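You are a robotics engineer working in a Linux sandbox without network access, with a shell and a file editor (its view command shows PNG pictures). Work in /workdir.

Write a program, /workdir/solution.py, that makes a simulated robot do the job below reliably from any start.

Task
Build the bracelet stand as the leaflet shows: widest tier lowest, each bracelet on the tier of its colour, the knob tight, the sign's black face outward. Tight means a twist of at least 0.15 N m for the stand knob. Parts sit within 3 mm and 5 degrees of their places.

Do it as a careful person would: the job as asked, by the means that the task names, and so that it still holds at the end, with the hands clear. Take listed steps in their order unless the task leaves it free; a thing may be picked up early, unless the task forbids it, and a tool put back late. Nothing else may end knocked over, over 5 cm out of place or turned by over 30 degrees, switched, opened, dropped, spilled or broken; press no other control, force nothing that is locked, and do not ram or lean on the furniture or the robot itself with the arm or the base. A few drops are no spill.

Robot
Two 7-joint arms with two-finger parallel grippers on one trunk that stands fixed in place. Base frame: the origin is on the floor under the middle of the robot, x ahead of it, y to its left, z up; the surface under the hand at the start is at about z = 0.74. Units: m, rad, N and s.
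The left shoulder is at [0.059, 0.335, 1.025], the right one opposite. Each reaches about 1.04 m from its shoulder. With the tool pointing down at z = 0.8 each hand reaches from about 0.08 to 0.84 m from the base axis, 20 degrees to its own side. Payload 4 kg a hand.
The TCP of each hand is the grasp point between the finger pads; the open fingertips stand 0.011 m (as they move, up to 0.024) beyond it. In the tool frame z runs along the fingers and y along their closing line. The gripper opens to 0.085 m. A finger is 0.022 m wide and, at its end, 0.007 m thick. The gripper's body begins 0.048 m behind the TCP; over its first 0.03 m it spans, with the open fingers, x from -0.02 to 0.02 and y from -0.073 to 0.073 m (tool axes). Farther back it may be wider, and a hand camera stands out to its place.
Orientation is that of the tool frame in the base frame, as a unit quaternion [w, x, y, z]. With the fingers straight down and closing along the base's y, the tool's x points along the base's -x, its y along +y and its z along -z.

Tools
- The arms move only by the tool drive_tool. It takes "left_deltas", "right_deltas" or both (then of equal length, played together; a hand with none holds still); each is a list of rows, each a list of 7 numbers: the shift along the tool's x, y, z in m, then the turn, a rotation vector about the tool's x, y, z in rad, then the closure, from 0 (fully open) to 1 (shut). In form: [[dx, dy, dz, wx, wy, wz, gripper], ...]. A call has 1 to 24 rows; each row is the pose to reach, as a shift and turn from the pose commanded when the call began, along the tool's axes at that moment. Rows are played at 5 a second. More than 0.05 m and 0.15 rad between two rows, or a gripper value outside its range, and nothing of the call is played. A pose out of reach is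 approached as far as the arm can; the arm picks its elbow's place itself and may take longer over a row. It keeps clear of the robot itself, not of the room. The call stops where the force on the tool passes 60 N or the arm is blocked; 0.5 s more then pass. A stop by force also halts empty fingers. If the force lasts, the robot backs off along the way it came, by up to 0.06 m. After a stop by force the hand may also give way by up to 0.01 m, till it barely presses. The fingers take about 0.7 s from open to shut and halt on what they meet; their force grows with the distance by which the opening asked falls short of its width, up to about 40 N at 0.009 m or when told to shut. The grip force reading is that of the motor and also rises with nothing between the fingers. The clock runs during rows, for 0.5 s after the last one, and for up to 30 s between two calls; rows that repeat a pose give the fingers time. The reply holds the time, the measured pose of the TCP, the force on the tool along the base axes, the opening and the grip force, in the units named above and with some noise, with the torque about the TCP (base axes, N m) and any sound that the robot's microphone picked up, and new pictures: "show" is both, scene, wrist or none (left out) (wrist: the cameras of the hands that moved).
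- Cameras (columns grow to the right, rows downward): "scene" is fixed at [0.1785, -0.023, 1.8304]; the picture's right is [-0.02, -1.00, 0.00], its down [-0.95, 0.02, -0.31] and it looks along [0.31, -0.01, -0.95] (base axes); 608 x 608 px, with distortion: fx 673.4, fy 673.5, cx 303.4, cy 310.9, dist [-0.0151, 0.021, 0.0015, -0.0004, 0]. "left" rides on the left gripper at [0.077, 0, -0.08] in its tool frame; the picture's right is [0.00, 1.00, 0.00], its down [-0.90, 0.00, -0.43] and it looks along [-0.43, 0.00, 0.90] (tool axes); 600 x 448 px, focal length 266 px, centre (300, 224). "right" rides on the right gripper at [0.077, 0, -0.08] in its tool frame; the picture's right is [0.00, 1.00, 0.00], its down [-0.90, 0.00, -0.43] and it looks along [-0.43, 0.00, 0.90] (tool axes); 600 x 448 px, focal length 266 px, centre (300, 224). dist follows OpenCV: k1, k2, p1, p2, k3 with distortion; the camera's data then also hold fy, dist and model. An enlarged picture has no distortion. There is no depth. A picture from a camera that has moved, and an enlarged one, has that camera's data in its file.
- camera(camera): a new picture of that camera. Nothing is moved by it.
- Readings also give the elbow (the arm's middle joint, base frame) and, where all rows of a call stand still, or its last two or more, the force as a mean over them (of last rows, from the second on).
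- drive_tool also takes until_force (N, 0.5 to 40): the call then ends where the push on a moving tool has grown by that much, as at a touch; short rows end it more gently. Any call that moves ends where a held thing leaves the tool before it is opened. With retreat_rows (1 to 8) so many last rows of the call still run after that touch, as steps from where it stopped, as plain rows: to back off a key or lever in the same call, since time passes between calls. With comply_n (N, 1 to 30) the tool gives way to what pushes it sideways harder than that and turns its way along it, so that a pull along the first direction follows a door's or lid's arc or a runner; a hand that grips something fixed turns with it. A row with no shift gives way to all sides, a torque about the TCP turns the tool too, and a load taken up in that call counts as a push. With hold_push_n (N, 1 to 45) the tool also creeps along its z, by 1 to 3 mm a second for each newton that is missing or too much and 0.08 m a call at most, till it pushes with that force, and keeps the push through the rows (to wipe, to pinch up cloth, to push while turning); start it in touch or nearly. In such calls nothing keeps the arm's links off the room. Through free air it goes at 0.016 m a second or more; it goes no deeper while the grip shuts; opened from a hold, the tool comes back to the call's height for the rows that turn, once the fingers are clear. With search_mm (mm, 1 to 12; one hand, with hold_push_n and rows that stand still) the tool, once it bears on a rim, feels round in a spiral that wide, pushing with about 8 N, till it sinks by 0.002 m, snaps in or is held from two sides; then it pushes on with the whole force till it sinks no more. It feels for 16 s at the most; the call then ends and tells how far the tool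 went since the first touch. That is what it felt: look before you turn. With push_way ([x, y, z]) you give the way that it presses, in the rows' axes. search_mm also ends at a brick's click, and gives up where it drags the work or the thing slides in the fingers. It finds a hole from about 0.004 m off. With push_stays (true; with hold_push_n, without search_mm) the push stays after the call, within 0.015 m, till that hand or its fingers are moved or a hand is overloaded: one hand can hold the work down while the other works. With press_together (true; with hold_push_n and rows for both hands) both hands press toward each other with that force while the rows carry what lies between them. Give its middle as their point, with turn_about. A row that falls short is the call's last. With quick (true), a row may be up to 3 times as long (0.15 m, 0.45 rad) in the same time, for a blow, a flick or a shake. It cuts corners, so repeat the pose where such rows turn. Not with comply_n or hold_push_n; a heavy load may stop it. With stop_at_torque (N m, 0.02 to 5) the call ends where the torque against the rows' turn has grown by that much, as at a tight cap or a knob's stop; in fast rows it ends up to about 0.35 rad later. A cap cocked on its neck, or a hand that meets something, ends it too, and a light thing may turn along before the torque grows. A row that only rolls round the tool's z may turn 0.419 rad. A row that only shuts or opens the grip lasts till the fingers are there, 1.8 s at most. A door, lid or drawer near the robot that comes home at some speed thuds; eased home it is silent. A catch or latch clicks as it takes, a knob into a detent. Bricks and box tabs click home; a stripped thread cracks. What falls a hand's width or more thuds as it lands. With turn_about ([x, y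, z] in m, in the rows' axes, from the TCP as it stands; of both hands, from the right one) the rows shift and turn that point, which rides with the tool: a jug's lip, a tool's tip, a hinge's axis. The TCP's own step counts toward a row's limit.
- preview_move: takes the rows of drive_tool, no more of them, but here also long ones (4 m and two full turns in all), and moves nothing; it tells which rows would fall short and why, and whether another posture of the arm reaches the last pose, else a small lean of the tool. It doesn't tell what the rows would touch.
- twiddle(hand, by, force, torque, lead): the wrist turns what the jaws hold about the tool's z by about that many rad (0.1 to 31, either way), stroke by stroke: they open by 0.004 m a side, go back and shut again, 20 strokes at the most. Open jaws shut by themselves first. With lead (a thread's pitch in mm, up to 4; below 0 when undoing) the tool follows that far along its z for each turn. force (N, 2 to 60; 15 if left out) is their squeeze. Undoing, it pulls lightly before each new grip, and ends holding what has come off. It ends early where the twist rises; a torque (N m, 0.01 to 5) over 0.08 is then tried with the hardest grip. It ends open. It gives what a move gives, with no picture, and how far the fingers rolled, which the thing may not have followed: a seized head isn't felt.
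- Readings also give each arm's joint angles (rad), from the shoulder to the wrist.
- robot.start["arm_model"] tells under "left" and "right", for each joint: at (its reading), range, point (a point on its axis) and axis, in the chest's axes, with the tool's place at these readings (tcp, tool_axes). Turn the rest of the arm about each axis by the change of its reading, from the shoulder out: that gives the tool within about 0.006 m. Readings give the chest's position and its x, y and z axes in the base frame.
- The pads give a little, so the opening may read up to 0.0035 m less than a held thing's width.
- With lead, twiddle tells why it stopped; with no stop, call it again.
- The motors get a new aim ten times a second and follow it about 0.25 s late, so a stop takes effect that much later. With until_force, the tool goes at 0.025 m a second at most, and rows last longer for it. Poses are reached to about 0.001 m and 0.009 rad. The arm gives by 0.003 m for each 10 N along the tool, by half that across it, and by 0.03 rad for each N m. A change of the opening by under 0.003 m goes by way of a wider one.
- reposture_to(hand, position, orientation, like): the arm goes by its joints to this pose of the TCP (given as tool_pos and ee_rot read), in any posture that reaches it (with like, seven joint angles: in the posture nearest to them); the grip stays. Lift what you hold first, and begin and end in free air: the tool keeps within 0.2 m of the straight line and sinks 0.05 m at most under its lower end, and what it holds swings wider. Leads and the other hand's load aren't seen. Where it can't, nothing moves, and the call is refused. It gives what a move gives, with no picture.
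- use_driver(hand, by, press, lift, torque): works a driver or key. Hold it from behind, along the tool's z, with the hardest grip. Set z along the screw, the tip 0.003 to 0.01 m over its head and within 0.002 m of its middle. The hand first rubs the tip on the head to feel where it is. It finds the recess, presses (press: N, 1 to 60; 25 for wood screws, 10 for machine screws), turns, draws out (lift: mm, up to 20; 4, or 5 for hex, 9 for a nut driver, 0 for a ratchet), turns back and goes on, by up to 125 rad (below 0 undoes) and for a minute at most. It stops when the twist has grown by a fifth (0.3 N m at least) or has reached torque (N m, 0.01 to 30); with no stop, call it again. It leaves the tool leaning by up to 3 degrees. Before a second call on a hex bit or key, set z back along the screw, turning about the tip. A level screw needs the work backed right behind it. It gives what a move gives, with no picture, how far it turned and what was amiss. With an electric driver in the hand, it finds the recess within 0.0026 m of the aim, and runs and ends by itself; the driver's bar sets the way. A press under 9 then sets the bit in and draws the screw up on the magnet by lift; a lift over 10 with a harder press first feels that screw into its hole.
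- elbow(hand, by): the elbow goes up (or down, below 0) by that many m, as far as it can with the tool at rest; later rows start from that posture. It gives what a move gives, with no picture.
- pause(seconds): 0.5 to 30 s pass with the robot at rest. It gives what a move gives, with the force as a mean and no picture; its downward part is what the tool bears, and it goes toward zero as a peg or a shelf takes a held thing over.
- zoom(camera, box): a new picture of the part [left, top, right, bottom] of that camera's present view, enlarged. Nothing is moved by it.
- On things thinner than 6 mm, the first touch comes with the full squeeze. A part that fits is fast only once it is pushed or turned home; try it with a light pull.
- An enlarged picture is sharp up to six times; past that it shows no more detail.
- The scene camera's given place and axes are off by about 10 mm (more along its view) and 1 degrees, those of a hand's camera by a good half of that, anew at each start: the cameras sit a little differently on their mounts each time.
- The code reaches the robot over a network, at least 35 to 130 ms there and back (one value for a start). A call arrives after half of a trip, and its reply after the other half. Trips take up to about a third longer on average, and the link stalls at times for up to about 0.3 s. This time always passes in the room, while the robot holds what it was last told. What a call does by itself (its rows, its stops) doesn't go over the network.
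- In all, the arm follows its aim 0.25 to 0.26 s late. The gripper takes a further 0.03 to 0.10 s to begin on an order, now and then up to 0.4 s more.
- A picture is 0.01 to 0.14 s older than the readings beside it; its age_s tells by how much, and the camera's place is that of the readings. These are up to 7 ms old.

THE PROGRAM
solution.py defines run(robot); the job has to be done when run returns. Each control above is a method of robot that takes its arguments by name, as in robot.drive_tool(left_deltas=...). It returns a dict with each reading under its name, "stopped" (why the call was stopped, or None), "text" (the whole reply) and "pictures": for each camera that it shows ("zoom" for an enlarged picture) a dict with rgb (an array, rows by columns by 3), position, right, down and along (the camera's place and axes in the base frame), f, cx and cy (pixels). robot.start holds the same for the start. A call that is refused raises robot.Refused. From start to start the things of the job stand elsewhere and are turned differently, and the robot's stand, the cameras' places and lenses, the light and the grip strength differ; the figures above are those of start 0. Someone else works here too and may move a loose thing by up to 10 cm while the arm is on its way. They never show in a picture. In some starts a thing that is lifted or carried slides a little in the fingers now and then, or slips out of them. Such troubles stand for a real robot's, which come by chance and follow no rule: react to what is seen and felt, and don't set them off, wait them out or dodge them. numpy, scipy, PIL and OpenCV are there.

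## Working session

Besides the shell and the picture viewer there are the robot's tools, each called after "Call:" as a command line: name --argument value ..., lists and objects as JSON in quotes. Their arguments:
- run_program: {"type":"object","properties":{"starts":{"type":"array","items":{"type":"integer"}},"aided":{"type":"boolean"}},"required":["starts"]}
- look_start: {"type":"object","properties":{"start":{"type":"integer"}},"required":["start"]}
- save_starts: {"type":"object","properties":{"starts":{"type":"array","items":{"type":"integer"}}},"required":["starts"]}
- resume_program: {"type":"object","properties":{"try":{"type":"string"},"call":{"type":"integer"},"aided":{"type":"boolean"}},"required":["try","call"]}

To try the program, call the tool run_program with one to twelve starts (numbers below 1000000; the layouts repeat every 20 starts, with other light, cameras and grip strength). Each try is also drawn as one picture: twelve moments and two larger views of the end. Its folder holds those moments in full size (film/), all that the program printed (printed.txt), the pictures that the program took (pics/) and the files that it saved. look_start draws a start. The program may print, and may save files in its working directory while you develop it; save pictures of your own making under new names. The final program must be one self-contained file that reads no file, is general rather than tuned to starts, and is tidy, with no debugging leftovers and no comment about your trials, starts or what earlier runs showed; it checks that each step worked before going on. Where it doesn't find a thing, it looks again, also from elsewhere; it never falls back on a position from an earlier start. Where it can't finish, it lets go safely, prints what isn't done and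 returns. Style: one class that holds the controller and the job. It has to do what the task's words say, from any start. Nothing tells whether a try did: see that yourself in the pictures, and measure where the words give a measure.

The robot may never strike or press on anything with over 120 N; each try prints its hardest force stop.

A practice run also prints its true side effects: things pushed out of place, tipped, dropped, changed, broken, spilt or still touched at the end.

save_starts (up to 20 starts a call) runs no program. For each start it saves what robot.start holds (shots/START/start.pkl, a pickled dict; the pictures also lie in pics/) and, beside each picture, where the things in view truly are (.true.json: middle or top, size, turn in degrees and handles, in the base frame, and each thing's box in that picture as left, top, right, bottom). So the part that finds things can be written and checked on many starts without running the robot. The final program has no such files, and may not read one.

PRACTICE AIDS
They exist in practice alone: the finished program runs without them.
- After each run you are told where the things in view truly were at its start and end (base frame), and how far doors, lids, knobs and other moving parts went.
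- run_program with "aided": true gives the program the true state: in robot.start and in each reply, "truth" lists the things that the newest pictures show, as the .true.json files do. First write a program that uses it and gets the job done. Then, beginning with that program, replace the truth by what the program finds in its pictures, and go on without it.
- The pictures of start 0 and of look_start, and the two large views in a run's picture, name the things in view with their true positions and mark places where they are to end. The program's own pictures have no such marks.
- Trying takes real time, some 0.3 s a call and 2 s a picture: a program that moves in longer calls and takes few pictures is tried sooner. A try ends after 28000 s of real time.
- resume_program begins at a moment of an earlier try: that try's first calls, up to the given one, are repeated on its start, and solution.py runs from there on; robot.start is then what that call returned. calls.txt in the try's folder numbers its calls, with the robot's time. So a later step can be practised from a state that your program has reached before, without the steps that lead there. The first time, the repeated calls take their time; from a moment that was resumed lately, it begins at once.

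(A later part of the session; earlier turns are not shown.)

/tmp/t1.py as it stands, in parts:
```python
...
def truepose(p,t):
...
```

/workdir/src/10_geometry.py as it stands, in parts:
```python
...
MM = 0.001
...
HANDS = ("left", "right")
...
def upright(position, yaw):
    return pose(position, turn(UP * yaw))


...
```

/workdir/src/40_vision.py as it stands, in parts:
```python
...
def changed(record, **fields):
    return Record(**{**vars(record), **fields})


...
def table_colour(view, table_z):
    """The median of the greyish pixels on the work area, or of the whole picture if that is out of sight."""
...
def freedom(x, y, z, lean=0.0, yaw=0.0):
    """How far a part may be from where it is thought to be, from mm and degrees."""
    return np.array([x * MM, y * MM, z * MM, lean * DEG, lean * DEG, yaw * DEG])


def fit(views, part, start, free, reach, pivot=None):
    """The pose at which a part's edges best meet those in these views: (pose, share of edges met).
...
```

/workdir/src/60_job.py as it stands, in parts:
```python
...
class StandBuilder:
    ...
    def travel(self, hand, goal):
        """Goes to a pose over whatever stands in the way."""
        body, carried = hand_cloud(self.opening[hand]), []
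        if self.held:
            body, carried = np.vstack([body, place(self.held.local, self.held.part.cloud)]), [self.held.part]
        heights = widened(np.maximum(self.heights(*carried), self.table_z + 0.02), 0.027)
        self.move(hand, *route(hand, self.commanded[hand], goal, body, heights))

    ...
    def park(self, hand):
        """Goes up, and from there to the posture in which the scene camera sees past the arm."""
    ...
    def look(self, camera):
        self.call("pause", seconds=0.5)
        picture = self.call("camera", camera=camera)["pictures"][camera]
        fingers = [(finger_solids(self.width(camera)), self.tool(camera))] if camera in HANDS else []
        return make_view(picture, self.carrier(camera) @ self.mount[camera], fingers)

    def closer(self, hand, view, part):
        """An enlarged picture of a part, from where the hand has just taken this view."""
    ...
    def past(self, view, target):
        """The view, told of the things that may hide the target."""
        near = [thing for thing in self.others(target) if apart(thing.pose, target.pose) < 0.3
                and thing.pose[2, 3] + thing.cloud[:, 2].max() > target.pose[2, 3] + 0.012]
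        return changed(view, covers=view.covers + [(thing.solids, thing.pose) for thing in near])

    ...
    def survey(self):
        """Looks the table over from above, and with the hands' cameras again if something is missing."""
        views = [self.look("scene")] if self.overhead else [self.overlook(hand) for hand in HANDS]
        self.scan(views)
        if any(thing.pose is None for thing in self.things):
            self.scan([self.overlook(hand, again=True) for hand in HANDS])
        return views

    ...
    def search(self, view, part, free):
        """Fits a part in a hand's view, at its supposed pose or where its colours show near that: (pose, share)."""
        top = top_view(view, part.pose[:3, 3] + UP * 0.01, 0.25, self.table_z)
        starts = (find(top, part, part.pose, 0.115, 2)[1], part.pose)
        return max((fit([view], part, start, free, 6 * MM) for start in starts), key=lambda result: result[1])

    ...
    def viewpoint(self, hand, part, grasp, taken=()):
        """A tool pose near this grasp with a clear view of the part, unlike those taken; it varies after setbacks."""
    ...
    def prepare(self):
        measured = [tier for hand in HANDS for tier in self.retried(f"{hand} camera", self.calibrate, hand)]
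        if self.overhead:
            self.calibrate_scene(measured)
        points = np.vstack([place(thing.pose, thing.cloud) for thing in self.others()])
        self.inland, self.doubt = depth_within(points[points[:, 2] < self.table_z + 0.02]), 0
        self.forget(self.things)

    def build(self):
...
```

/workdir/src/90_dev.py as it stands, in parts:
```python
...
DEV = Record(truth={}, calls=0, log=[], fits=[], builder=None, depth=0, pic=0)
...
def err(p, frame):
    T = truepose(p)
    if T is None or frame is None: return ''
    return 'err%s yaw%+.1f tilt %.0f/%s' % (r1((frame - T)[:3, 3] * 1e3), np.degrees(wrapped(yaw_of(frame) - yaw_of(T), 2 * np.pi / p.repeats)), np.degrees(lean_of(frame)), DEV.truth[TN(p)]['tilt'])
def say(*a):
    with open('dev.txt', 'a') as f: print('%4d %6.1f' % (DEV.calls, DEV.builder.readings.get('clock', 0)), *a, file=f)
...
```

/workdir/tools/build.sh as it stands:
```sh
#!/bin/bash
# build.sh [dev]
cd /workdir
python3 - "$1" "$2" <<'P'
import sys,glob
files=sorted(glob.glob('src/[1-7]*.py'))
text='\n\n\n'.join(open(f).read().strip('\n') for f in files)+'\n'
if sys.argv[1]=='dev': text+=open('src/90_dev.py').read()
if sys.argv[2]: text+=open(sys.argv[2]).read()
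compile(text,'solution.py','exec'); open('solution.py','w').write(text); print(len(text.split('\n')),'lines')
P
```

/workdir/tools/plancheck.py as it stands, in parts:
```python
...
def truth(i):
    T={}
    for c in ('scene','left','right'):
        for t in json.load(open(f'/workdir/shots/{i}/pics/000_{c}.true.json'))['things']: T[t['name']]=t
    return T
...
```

Call:
run_program --starts '[1000,1001,1002,1003,1004,1005,1006,1007,1008,1009]'

```text
start 1000: the program ran to its end; ended at 1187 s after 530 calls; force stops 0; side effects: none; picture: runs/031_start1000/film.png
truly, at the start (base frame, m): stand base middle [0.456, -0.063, 0.757], turned -90.0 degrees; purple tier middle [0.427, 0.258, 0.761], turned -149.0 degrees; purple sample bracelet middle [0.59, -0.344, 0.749], turned 104.0 degrees; teal tier middle [0.523, -0.196, 0.761], turned -87.0 degrees; teal sample bracelet middle [0.409, 0.106, 0.749], turned -145.0 degrees; yellow tier middle [0.548, 0.1, 0.761], turned -74.0 degrees; yellow sample bracelet middle [0.399, -0.197, 0.749], turned 77.0 degrees; pink tier middle [0.392, -0.352, 0.761], turned -80.0 degrees; pink sample bracelet middle [0.677, 0.139, 0.749], turned -132.0 degrees; white tier middle [0.75, 0.271, 0.771], turned 135.0 degrees; white sample bracelet middle [0.808, -0.344, 0.749], turned 17.0 degrees; top disc middle [0.654, -0.228, 0.749], turned 97.0 degrees; size sign middle [0.658, 0.025, 0.77], turned -90.0 degrees; stand knob middle [0.606, -0.078, 0.75], turned 65.0 degrees; red buckle socket middle [0.621, -0.523, 0.746], turned -175.0 degrees
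truly, at the end (base frame, m): stand base middle [0.456, -0.063, 0.757], turned -90.0 degrees; purple tier middle [0.475, -0.063, 0.785], turned 180.0 degrees; purple sample bracelet middle [0.475, -0.063, 0.782], turned -3.0 degrees; teal tier middle [0.475, -0.063, 0.818], turned -90.0 degrees; teal sample bracelet middle [0.476, -0.064, 0.815], turned -3.0 degrees; yellow tier middle [0.474, -0.064, 0.851], turned -90.0 degrees; pink tier middle [0.474, -0.064, 0.884], turned -90.0 degrees; white tier middle [0.474, -0.064, 0.927], turned 90.0 degrees; top disc middle [0.474, -0.064, 0.938], turned 138.0 degrees; size sign middle [0.392, -0.064, 0.778], turned -90.0 degrees; stand knob middle [0.474, -0.064, 0.957], turned 100.0 degrees
The stand is built.

start 1001: the program ran to its end; ended at 1780 s after 755 calls; force stops 0; side effects: none; picture: runs/031_start1001/film.png
truly, at the start (base frame, m): stand base middle [0.454, 0.007, 0.757], turned -94.0 degrees; purple tier middle [0.358, 0.346, 0.761], turned 90.0 degrees; purple sample bracelet middle [0.481, -0.275, 0.749], turned 123.0 degrees; teal tier middle [0.461, -0.138, 0.761], turned -77.0 degrees; teal sample bracelet middle [0.326, 0.178, 0.749], turned -16.0 degrees; yellow tier middle [0.486, 0.167, 0.761], turned 154.0 degrees; yellow sample bracelet middle [0.272, -0.018, 0.749], turned 170.0 degrees; pink tier middle [0.347, -0.298, 0.761], turned -104.0 degrees; pink sample bracelet middle [0.531, 0.301, 0.749], turned 115.0 degrees; white tier middle [0.642, 0.3, 0.771], turned -92.0 degrees; white sample bracelet middle [0.618, -0.226, 0.749], turned 18.0 degrees; top disc middle [0.631, -0.092, 0.749], turned -122.0 degrees; size sign middle [0.608, 0.075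, 0.77], turned -90.0 degrees; stand knob middle [0.619, 0.213, 0.75], turned -159.0 degrees; bracelet stand leaflet middle [0.818, -0.062, 0.873], turned -95.0 degrees
truly, at the end (base frame, m): stand base middle [0.454, 0.007, 0.757], turned -94.0 degrees; purple tier middle [0.473, 0.006, 0.785], turned -95.0 degrees; purple sample bracelet middle [0.475, 0.007, 0.782], turned -3.0 degrees; teal tier middle [0.473, 0.006, 0.818], turned -94.0 degrees; teal sample bracelet middle [0.475, 0.008, 0.815], turned -6.0 degrees; yellow tier middle [0.472, 0.007, 0.851], turned 176.0 degrees; yellow sample bracelet middle [0.473, 0.006, 0.848], turned -5.0 degrees; pink tier middle [0.472, 0.006, 0.884], turned -94.0 degrees; pink sample bracelet middle [0.475, 0.006, 0.881], turned -5.0 degrees; white tier middle [0.472, 0.006, 0.927], turned -94.0 degrees; white sample bracelet middle [0.473, 0.005, 0.914], turned -2.0 degrees; top disc middle [0.472, 0.006, 0.938], turned -104.0 degrees; size sign middle [0.39, 0.012, 0.778], turned -94.0 degrees; stand knob middle [0.472, 0.006, 0.957], turned 123.0 degrees; red buckle socket middle [0.571, -0.473, 0.746], turned -175.0 degrees
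purple tier: it doesn't sit in the fingers as it should
purple tier: it won't go into its place
pink tier: it slipped out of the fingers
pink bracelet: the stand isn't where it was
knob: the stand isn't where it was
The stand is built.

start 1002: the program ran to its end; ended at 1329 s after 562 calls; force stops 0; side effects: none; picture: runs/031_start1002/film.png
truly, at the start (base frame, m): stand base middle [0.435, 0.057, 0.757], turned -96.0 degrees; purple tier middle [0.287, 0.358, 0.761], turned -107.0 degrees; purple sample bracelet middle [0.396, -0.227, 0.749], turned 118.0 degrees; teal tier middle [0.454, -0.082, 0.761], turned -86.0 degrees; teal sample bracelet middle [0.304, 0.208, 0.749], turned 126.0 degrees; yellow tier middle [0.443, 0.246, 0.761], turned 1.0 degrees; yellow sample bracelet middle [0.255, -0.043, 0.749], turned 16.0 degrees; pink tier middle [0.225, -0.196, 0.761], turned -158.0 degrees; pink sample bracelet middle [0.454, 0.375, 0.749], turned 151.0 degrees; white tier middle [0.556, 0.256, 0.771], turned 174.0 degrees; white sample bracelet middle [0.52, -0.251, 0.749], turned -158.0 degrees; top disc middle [0.583, -0.054, 0.749], turned 100.0 degrees; size sign middle [0.558, 0.125, 0.77], turned -90.0 degrees; stand knob middle [0.272, 0.044, 0.75], turned 35.0 degrees; bracelet stand leaflet middle [0.789, 0.11, 0.873], turned -80.0 degrees; red buckle socket middle [0.521, -0.423, 0.746], turned -175.0 degrees
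truly, at the end (base frame, m): stand base middle [0.435, 0.057, 0.757], turned -96.0 degrees; purple tier middle [0.454, 0.055, 0.785], turned -97.0 degrees; purple sample bracelet middle [0.456, 0.054, 0.782], turned -11.0 degrees; teal tier middle [0.454, 0.055, 0.818], turned -97.0 degrees; teal sample bracelet middle [0.457, 0.055, 0.815], turned -8.0 degrees; yellow tier middle [0.454, 0.055, 0.851], turned -7.0 degrees; yellow sample bracelet middle [0.457, 0.054, 0.848], turned -7.0 degrees; pink tier middle [0.454, 0.055, 0.884], turned -97.0 degrees; pink sample bracelet middle [0.458, 0.055, 0.881], turned -6.0 degrees; white tier middle [0.455, 0.055, 0.927], turned 173.0 degrees; top disc middle [0.455, 0.055, 0.938], turned 97.0 degrees; size sign middle [0.371, 0.065, 0.778], turned -96.0 degrees; stand knob middle [0.455, 0.055, 0.957], turned 57.0 degrees; red buckle socket middle [0.521, -0.423, 0.746], turned -175.0 degrees; cuff loom bed middle [0.554, -0.7, 0.761], turned -90.0 degrees; long post middle [0.62, -0.515, 0.77], turned -95.0 degrees
teal tier: it slipped out of the fingers
The stand is built.

start 1003: the program ran to its end; ended at 1180 s after 478 calls; force stops 0; side effects: none; picture: runs/031_start1003/film.png
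truly, at the start (base frame, m): stand base middle [0.53, -0.089, 0.757], turned -96.0 degrees; purple tier middle [0.493, 0.211, 0.761], turned 40.0 degrees; purple sample bracelet middle [0.536, -0.402, 0.749], turned 69.0 degrees; teal tier middle [0.538, -0.262, 0.761], turned -84.0 degrees; teal sample bracelet middle [0.346, -0.045, 0.749], turned 3.0 degrees; yellow tier middle [0.516, 0.062, 0.761], turned 100.0 degrees; yellow sample bracelet middle [0.392, -0.288, 0.749], turned -134.0 degrees; pink tier middle [0.379, -0.465, 0.761], turned 86.0 degrees; pink sample bracelet middle [0.34, 0.102, 0.749], turned 159.0 degrees; white tier middle [0.67, 0.153, 0.771], turned 54.0 degrees; white sample bracelet middle [0.76, -0.452, 0.749], turned 10.0 degrees; top disc middle [0.668, -0.272, 0.749], turned 92.0 degrees; size sign middle [0.658, -0.025, 0.77], turned -90.0 degrees; stand knob middle [0.378, -0.133, 0.75], turned -40.0 degrees; red buckle socket middle [0.621, -0.573, 0.746], turned -175.0 degrees; thumb nut middle [0.713, -0.58, 0.747], turned -90.0 degrees
truly, at the end (base frame, m): stand base middle [0.53, -0.089, 0.757], turned -96.0 degrees; purple tier middle [0.549, -0.091, 0.785], turned 83.0 degrees; purple sample bracelet middle [0.55, -0.091, 0.782], turned -9.0 degrees; teal tier middle [0.549, -0.091, 0.818], turned -96.0 degrees; teal sample bracelet middle [0.551, -0.092, 0.815], turned -8.0 degrees; yellow tier middle [0.549, -0.091, 0.851], turned 84.0 degrees; yellow sample bracelet middle [0.552, -0.093, 0.848], turned -5.0 degrees; pink tier middle [0.549, -0.091, 0.884], turned 84.0 degrees; pink sample bracelet middle [0.552, -0.092, 0.881], turned -7.0 degrees; white tier middle [0.549, -0.091, 0.927], turned 84.0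 degrees; white sample bracelet middle [0.552, -0.092, 0.914], turned -7.0 degrees; top disc middle [0.549, -0.091, 0.938], turned 98.0 degrees; size sign middle [0.466, -0.082, 0.778], turned -96.0 degrees; stand knob middle [0.549, -0.091, 0.957], turned -84.0 degrees
The stand is built.

start 1004: the program ran to its end; ended at 1220 s after 529 calls; force stops 0; side effects: none; picture: runs/031_start1004/film.png
truly, at the start (base frame, m): stand base middle [0.413, -0.097, 0.757], turned 90.0 degrees; purple tier middle [0.298, 0.22, 0.761], turned 0.0 degrees; purple sample bracelet middle [0.424, -0.482, 0.749], turned 175.0 degrees; teal tier middle [0.44, -0.3, 0.761], turned -1.0 degrees; teal sample bracelet middle [0.269, -0.127, 0.749], turned 73.0 degrees; yellow tier middle [0.366, 0.042, 0.761], turned -71.0 degrees; yellow sample bracelet middle [0.294, -0.299, 0.749], turned 94.0 degrees; pink tier middle [0.286, -0.442, 0.761], turned -157.0 degrees; pink sample bracelet middle [0.411, 0.201, 0.749], turned 85.0 degrees; white tier middle [0.575, 0.183, 0.771], turned 67.0 degrees; white sample bracelet middle [0.544, -0.435, 0.749], turned -153.0 degrees; top disc middle [0.575, -0.321, 0.749], turned 15.0 degrees; size sign middle [0.558, -0.025, 0.77], turned -90.0 degrees; stand knob middle [0.496, -0.213, 0.75], turned 6.0 degrees; bracelet stand leaflet middle [0.787, -0.185, 0.873], turned -83.0 degrees; red buckle socket middle [0.521, -0.573, 0.746], turned -175.0 degrees
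truly, at the end (base frame, m): stand base middle [0.413, -0.097, 0.757], turned 90.0 degrees; purple tier middle [0.394, -0.096, 0.785], turned -1.0 degrees; purple sample bracelet middle [0.39, -0.097, 0.782], turned 178.0 degrees; teal tier middle [0.394, -0.097, 0.818], turned -1.0 degrees; teal sample bracelet middle [0.393, -0.098, 0.815], turned 176.0 degrees; yellow tier middle [0.394, -0.097, 0.851], turned -90.0 degrees; yellow sample bracelet middle [0.39, -0.096, 0.848], turned -180.0 degrees; pink tier middle [0.394, -0.096, 0.884], turned -90.0 degrees; pink sample bracelet middle [0.39, -0.096, 0.881], turned 178.0 degrees; white tier middle [0.394, -0.096, 0.927], turned 90.0 degrees; white sample bracelet middle [0.391, -0.096, 0.914], turned -176.0 degrees; top disc middle [0.394, -0.096, 0.938], turned 50.0 degrees; size sign middle [0.477, -0.097, 0.778], turned 90.0 degrees; stand knob middle [0.394, -0.096, 0.957], turned 5.0 degrees; red buckle socket middle [0.521, -0.573, 0.746], turned -175.0 degrees
The stand is built.

start 1005: the program ran to its end; ended at 1361 s after 565 calls; force stops 0; side effects: none; picture: runs/031_start1005/film.png
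truly, at the start (base frame, m): stand base middle [0.494, -0.05, 0.757], turned -90.0 degrees; purple tier middle [0.402, 0.214, 0.761], turned -126.0 degrees; purple sample bracelet middle [0.522, -0.323, 0.749], turned 132.0 degrees; teal tier middle [0.541, -0.192, 0.761], turned -81.0 degrees; teal sample bracelet middle [0.36, 0.065, 0.749], turned -89.0 degrees; yellow tier middle [0.571, 0.102, 0.761], turned 51.0 degrees; yellow sample bracelet middle [0.361, -0.196, 0.749], turned -176.0 degrees; pink tier middle [0.378, -0.333, 0.761], turned 32.0 degrees; pink sample bracelet middle [0.537, 0.236, 0.749], turned 89.0 degrees; white tier middle [0.651, 0.268, 0.771], turned -47.0 degrees; white sample bracelet middle [0.662, -0.28, 0.749], turned -88.0 degrees; top disc middle [0.666, -0.168, 0.749], turned 104.0 degrees; size sign middle [0.658, 0.025, 0.77], turned -90.0 degrees; stand knob middle [0.703, -0.059, 0.75], turned 74.0 degrees; red buckle socket middle [0.621, -0.523, 0.746], turned -175.0 degrees; thumb nut middle [0.713, -0.53, 0.747], turned -90.0 degrees
truly, at the end (base frame, m): stand base middle [0.494, -0.05, 0.757], turned -90.0 degrees; purple tier middle [0.513, -0.05, 0.785], turned -90.0 degrees; purple sample bracelet middle [0.513, -0.051, 0.782], turned -1.0 degrees; teal tier middle [0.513, -0.05, 0.818], turned -91.0 degrees; teal sample bracelet middle [0.514, -0.05, 0.815], turned 1.0 degrees; yellow tier middle [0.512, -0.05, 0.851], turned 91.0 degrees; pink tier middle [0.512, -0.05, 0.884], turned 1.0 degrees; pink sample bracelet middle [0.514, -0.049, 0.881], turned -3.0 degrees; white tier middle [0.512, -0.05, 0.927], turned -90.0 degrees; white sample bracelet middle [0.514, -0.05, 0.914], turned 0.0 degrees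; top disc middle [0.512, -0.049, 0.938], turned 119.0 degrees; size sign middle [0.43, -0.05, 0.778], turned -90.0 degrees; stand knob middle [0.512, -0.05, 0.957], turned -4.0 degrees
yellow tier: it slipped out of the fingers
white tier: it slipped out of the fingers
The stand is built.

start 1006: the program ran to its end; ended at 1935 s after 762 calls; force stops 0; side effects: none; picture: runs/031_start1006/film.png
truly, at the start (base frame, m): stand base middle [0.318, 0.046, 0.757], turned 94.0 degrees; purple tier middle [0.291, 0.347, 0.761], turned -86.0 degrees; purple sample bracelet middle [0.418, -0.242, 0.749], turned 123.0 degrees; teal tier middle [0.44, -0.091, 0.761], turned -90.0 degrees; teal sample bracelet middle [0.303, 0.199, 0.749], turned 1.0 degrees; yellow tier middle [0.446, 0.232, 0.761], turned -63.0 degrees; yellow sample bracelet middle [0.275, -0.123, 0.749], turned -128.0 degrees; pink tier middle [0.247, -0.316, 0.761], turned -127.0 degrees; pink sample bracelet middle [0.437, 0.38, 0.749], turned 116.0 degrees; white tier middle [0.584, 0.338, 0.771], turned 120.0 degrees; white sample bracelet middle [0.634, -0.253, 0.749], turned -3.0 degrees; top disc middle [0.556, 0.013, 0.749], turned 83.0 degrees; size sign middle [0.558, 0.125, 0.77], turned -90.0 degrees; stand knob middle [0.571, -0.179, 0.75], turned 114.0 degrees; red buckle socket middle [0.521, -0.423, 0.746], turned -175.0 degrees; bracelet stand leaflet middle [0.782, 0.143, 0.873], turned -85.0 degrees
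truly, at the end (base frame, m): stand base middle [0.318, 0.046, 0.757], turned 94.0 degrees; purple tier middle [0.299, 0.044, 0.785], turned -88.0 degrees; purple sample bracelet middle [0.296, 0.045, 0.782], turned -179.0 degrees; teal tier middle [0.299, 0.045, 0.818], turned -88.0 degrees; teal sample bracelet middle [0.296, 0.044, 0.815], turned -176.0 degrees; yellow tier middle [0.298, 0.045, 0.851], turned -88.0 degrees; yellow sample bracelet middle [0.295, 0.045, 0.848], turned -177.0 degrees; pink tier middle [0.299, 0.044, 0.884], turned 92.0 degrees; pink sample bracelet middle [0.295, 0.043, 0.881], turned 178.0 degrees; white tier middle [0.298, 0.044, 0.927], turned 92.0 degrees; white sample bracelet middle [0.295, 0.044, 0.914], turned -176.0 degrees; top disc middle [0.298, 0.044, 0.938], turned 96.0 degrees; size sign middle [0.382, 0.05, 0.778], turned 94.0 degrees; stand knob middle [0.298, 0.044, 0.957], turned 130.0 degrees; red buckle socket middle [0.521, -0.423, 0.746], turned -175.0 degrees; cuff loom bed middle [0.554, -0.7, 0.761], turned -90.0 degrees
yellow tier: it slipped out of the fingers
pink tier: it doesn't sit in the fingers as it should
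top disc: it has been moved
sign: it slipped out of the fingers
The stand is built.

start 1007: the program ran to its end; ended at 1195 s after 476 calls; force stops 0; side effects: none; picture: runs/031_start1007/film.png
truly, at the start (base frame, m): stand base middle [0.394, -0.1, 0.757], turned -90.0 degrees; purple tier middle [0.352, 0.186, 0.761], turned 104.0 degrees; purple sample bracelet middle [0.427, -0.402, 0.749], turned 72.0 degrees; teal tier middle [0.458, -0.238, 0.761], turned -94.0 degrees; teal sample bracelet middle [0.225, -0.105, 0.749], turned -13.0 degrees; yellow tier middle [0.443, 0.038, 0.761], turned 109.0 degrees; yellow sample bracelet middle [0.324, -0.235, 0.749], turned -155.0 degrees; pink tier middle [0.277, -0.436, 0.761], turned 173.0 degrees; pink sample bracelet middle [0.309, 0.031, 0.749], turned -7.0 degrees; white tier middle [0.546, 0.21, 0.771], turned -125.0 degrees; white sample bracelet middle [0.61, -0.393, 0.749], turned -118.0 degrees; top disc middle [0.597, -0.258, 0.749], turned 92.0 degrees; size sign middle [0.558, -0.025, 0.77], turned -90.0 degrees; stand knob middle [0.533, -0.13, 0.75], turned 8.0 degrees; bracelet stand leaflet middle [0.79, -0.091, 0.873], turned -102.0 degrees; red buckle socket middle [0.521, -0.573, 0.746], turned -175.0 degrees
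truly, at the end (base frame, m): stand base middle [0.394, -0.1, 0.757], turned -90.0 degrees; purple tier middle [0.413, -0.1, 0.785], turned 89.0 degrees; purple sample bracelet middle [0.413, -0.101, 0.782], turned -2.0 degrees; teal tier middle [0.413, -0.1, 0.818], turned -90.0 degrees; teal sample bracelet middle [0.415, -0.101, 0.815], turned 0.0 degrees; yellow tier middle [0.413, -0.1, 0.851], turned 90.0 degrees; pink tier middle [0.413, -0.1, 0.884], turned -180.0 degrees; pink sample bracelet middle [0.415, -0.1, 0.881], turned -1.0 degrees; white tier middle [0.413, -0.1, 0.927], turned 180.0 degrees; white sample bracelet middle [0.416, -0.099, 0.914], turned 3.0 degrees; top disc middle [0.413, -0.1, 0.938], turned 109.0 degrees; size sign middle [0.33, -0.1, 0.778], turned -90.0 degrees; stand knob middle [0.413, -0.1, 0.957], turned 54.0 degrees; red buckle socket middle [0.521, -0.573, 0.746], turned -175.0 degrees
The stand is built.

start 1008: the program ran to its end; ended at 1180 s after 497 calls; force stops 0; side effects: none; picture: runs/031_start1008/film.png
truly, at the start (base frame, m): stand base middle [0.444, -0.05, 0.757], turned -90.0 degrees; purple tier middle [0.431, 0.151, 0.761], turned 68.0 degrees; purple sample bracelet middle [0.494, -0.389, 0.749], turned -162.0 degrees; teal tier middle [0.476, -0.249, 0.761], turned -103.0 degrees; teal sample bracelet middle [0.296, -0.02, 0.749], turned -76.0 degrees; yellow tier middle [0.722, 0.274, 0.761], turned -108.0 degrees; yellow sample bracelet middle [0.329, -0.213, 0.749], turned 82.0 degrees; pink tier middle [0.336, -0.349, 0.761], turned 88.0 degrees; pink sample bracelet middle [0.595, 0.321, 0.749], turned 168.0 degrees; white tier middle [0.576, 0.203, 0.771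], turned -173.0 degrees; white sample bracelet middle [0.645, -0.293, 0.749], turned 56.0 degrees; top disc middle [0.645, -0.141, 0.749], turned -3.0 degrees; size sign middle [0.608, 0.025, 0.77], turned -90.0 degrees; stand knob middle [0.561, -0.079, 0.75], turned 111.0 degrees; red buckle socket middle [0.571, -0.523, 0.746], turned -175.0 degrees; thumb nut middle [0.663, -0.53, 0.747], turned -90.0 degrees
truly, at the end (base frame, m): stand base middle [0.444, -0.05, 0.757], turned -90.0 degrees; purple tier middle [0.463, -0.05, 0.785], turned 88.0 degrees; purple sample bracelet middle [0.467, -0.05, 0.782], turned -2.0 degrees; teal tier middle [0.463, -0.05, 0.818], turned -91.0 degrees; teal sample bracelet middle [0.465, -0.049, 0.815], turned 0.0 degrees; yellow tier middle [0.463, -0.05, 0.851], turned -91.0 degrees; pink tier middle [0.463, -0.05, 0.884], turned 89.0 degrees; white tier middle [0.463, -0.05, 0.927], turned 179.0 degrees; white sample bracelet middle [0.465, -0.05, 0.914], turned 1.0 degrees; top disc middle [0.463, -0.051, 0.938], turned 12.0 degrees; size sign middle [0.38, -0.05, 0.778], turned -90.0 degrees; stand knob middle [0.463, -0.05, 0.957], turned 106.0 degrees; red buckle socket middle [0.571, -0.523, 0.746], turned -175.0 degrees
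The stand is built.

start 1009: the program ran to its end; ended at 1588 s after 675 calls; force stops 0; side effects: none; picture: runs/031_start1009/film.png
truly, at the start (base frame, m): stand base middle [0.394, -0.15, 0.757], turned -90.0 degrees; purple tier middle [0.306, 0.225, 0.761], turned 147.0 degrees; purple sample bracelet middle [0.47, -0.521, 0.749], turned -120.0 degrees; teal tier middle [0.436, -0.303, 0.761], turned -148.0 degrees; teal sample bracelet middle [0.273, 0.037, 0.749], turned -45.0 degrees; yellow tier middle [0.452, 0.006, 0.761], turned 0.0 degrees; yellow sample bracelet middle [0.282, -0.288, 0.749], turned -96.0 degrees; pink tier middle [0.321, -0.475, 0.761], turned 116.0 degrees; pink sample bracelet middle [0.464, 0.134, 0.749], turned 71.0 degrees; white tier middle [0.659, 0.145, 0.771], turned 36.0 degrees; white sample bracelet middle [0.607, -0.474, 0.749], turned 22.0 degrees; top disc middle [0.568, -0.305, 0.749], turned 90.0 degrees; size sign middle [0.558, -0.075, 0.77], turned -90.0 degrees; stand knob middle [0.556, -0.2, 0.75], turned 24.0 degrees; red buckle socket middle [0.521, -0.623, 0.746], turned -175.0 degrees; thumb nut middle [0.613, -0.63, 0.747], turned -90.0 degrees
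truly, at the end (base frame, m): stand base middle [0.394, -0.15, 0.757], turned -90.0 degrees; purple tier middle [0.413, -0.15, 0.785], turned 89.0 degrees; purple sample bracelet middle [0.413, -0.151, 0.782], turned -3.0 degrees; teal tier middle [0.413, -0.149, 0.818], turned -91.0 degrees; teal sample bracelet middle [0.414, -0.149, 0.815], turned -1.0 degrees; yellow tier middle [0.412, -0.149, 0.851], turned -1.0 degrees; yellow sample bracelet middle [0.414, -0.15, 0.848], turned 0.0 degrees; pink tier middle [0.412, -0.149, 0.884], turned 180.0 degrees; pink sample bracelet middle [0.415, -0.15, 0.881], turned -1.0 degrees; size sign middle [0.33, -0.15, 0.778], turned 90.0 degrees; red buckle socket middle [0.521, -0.623, 0.746], turned -175.0 degrees
The stand is built.
```

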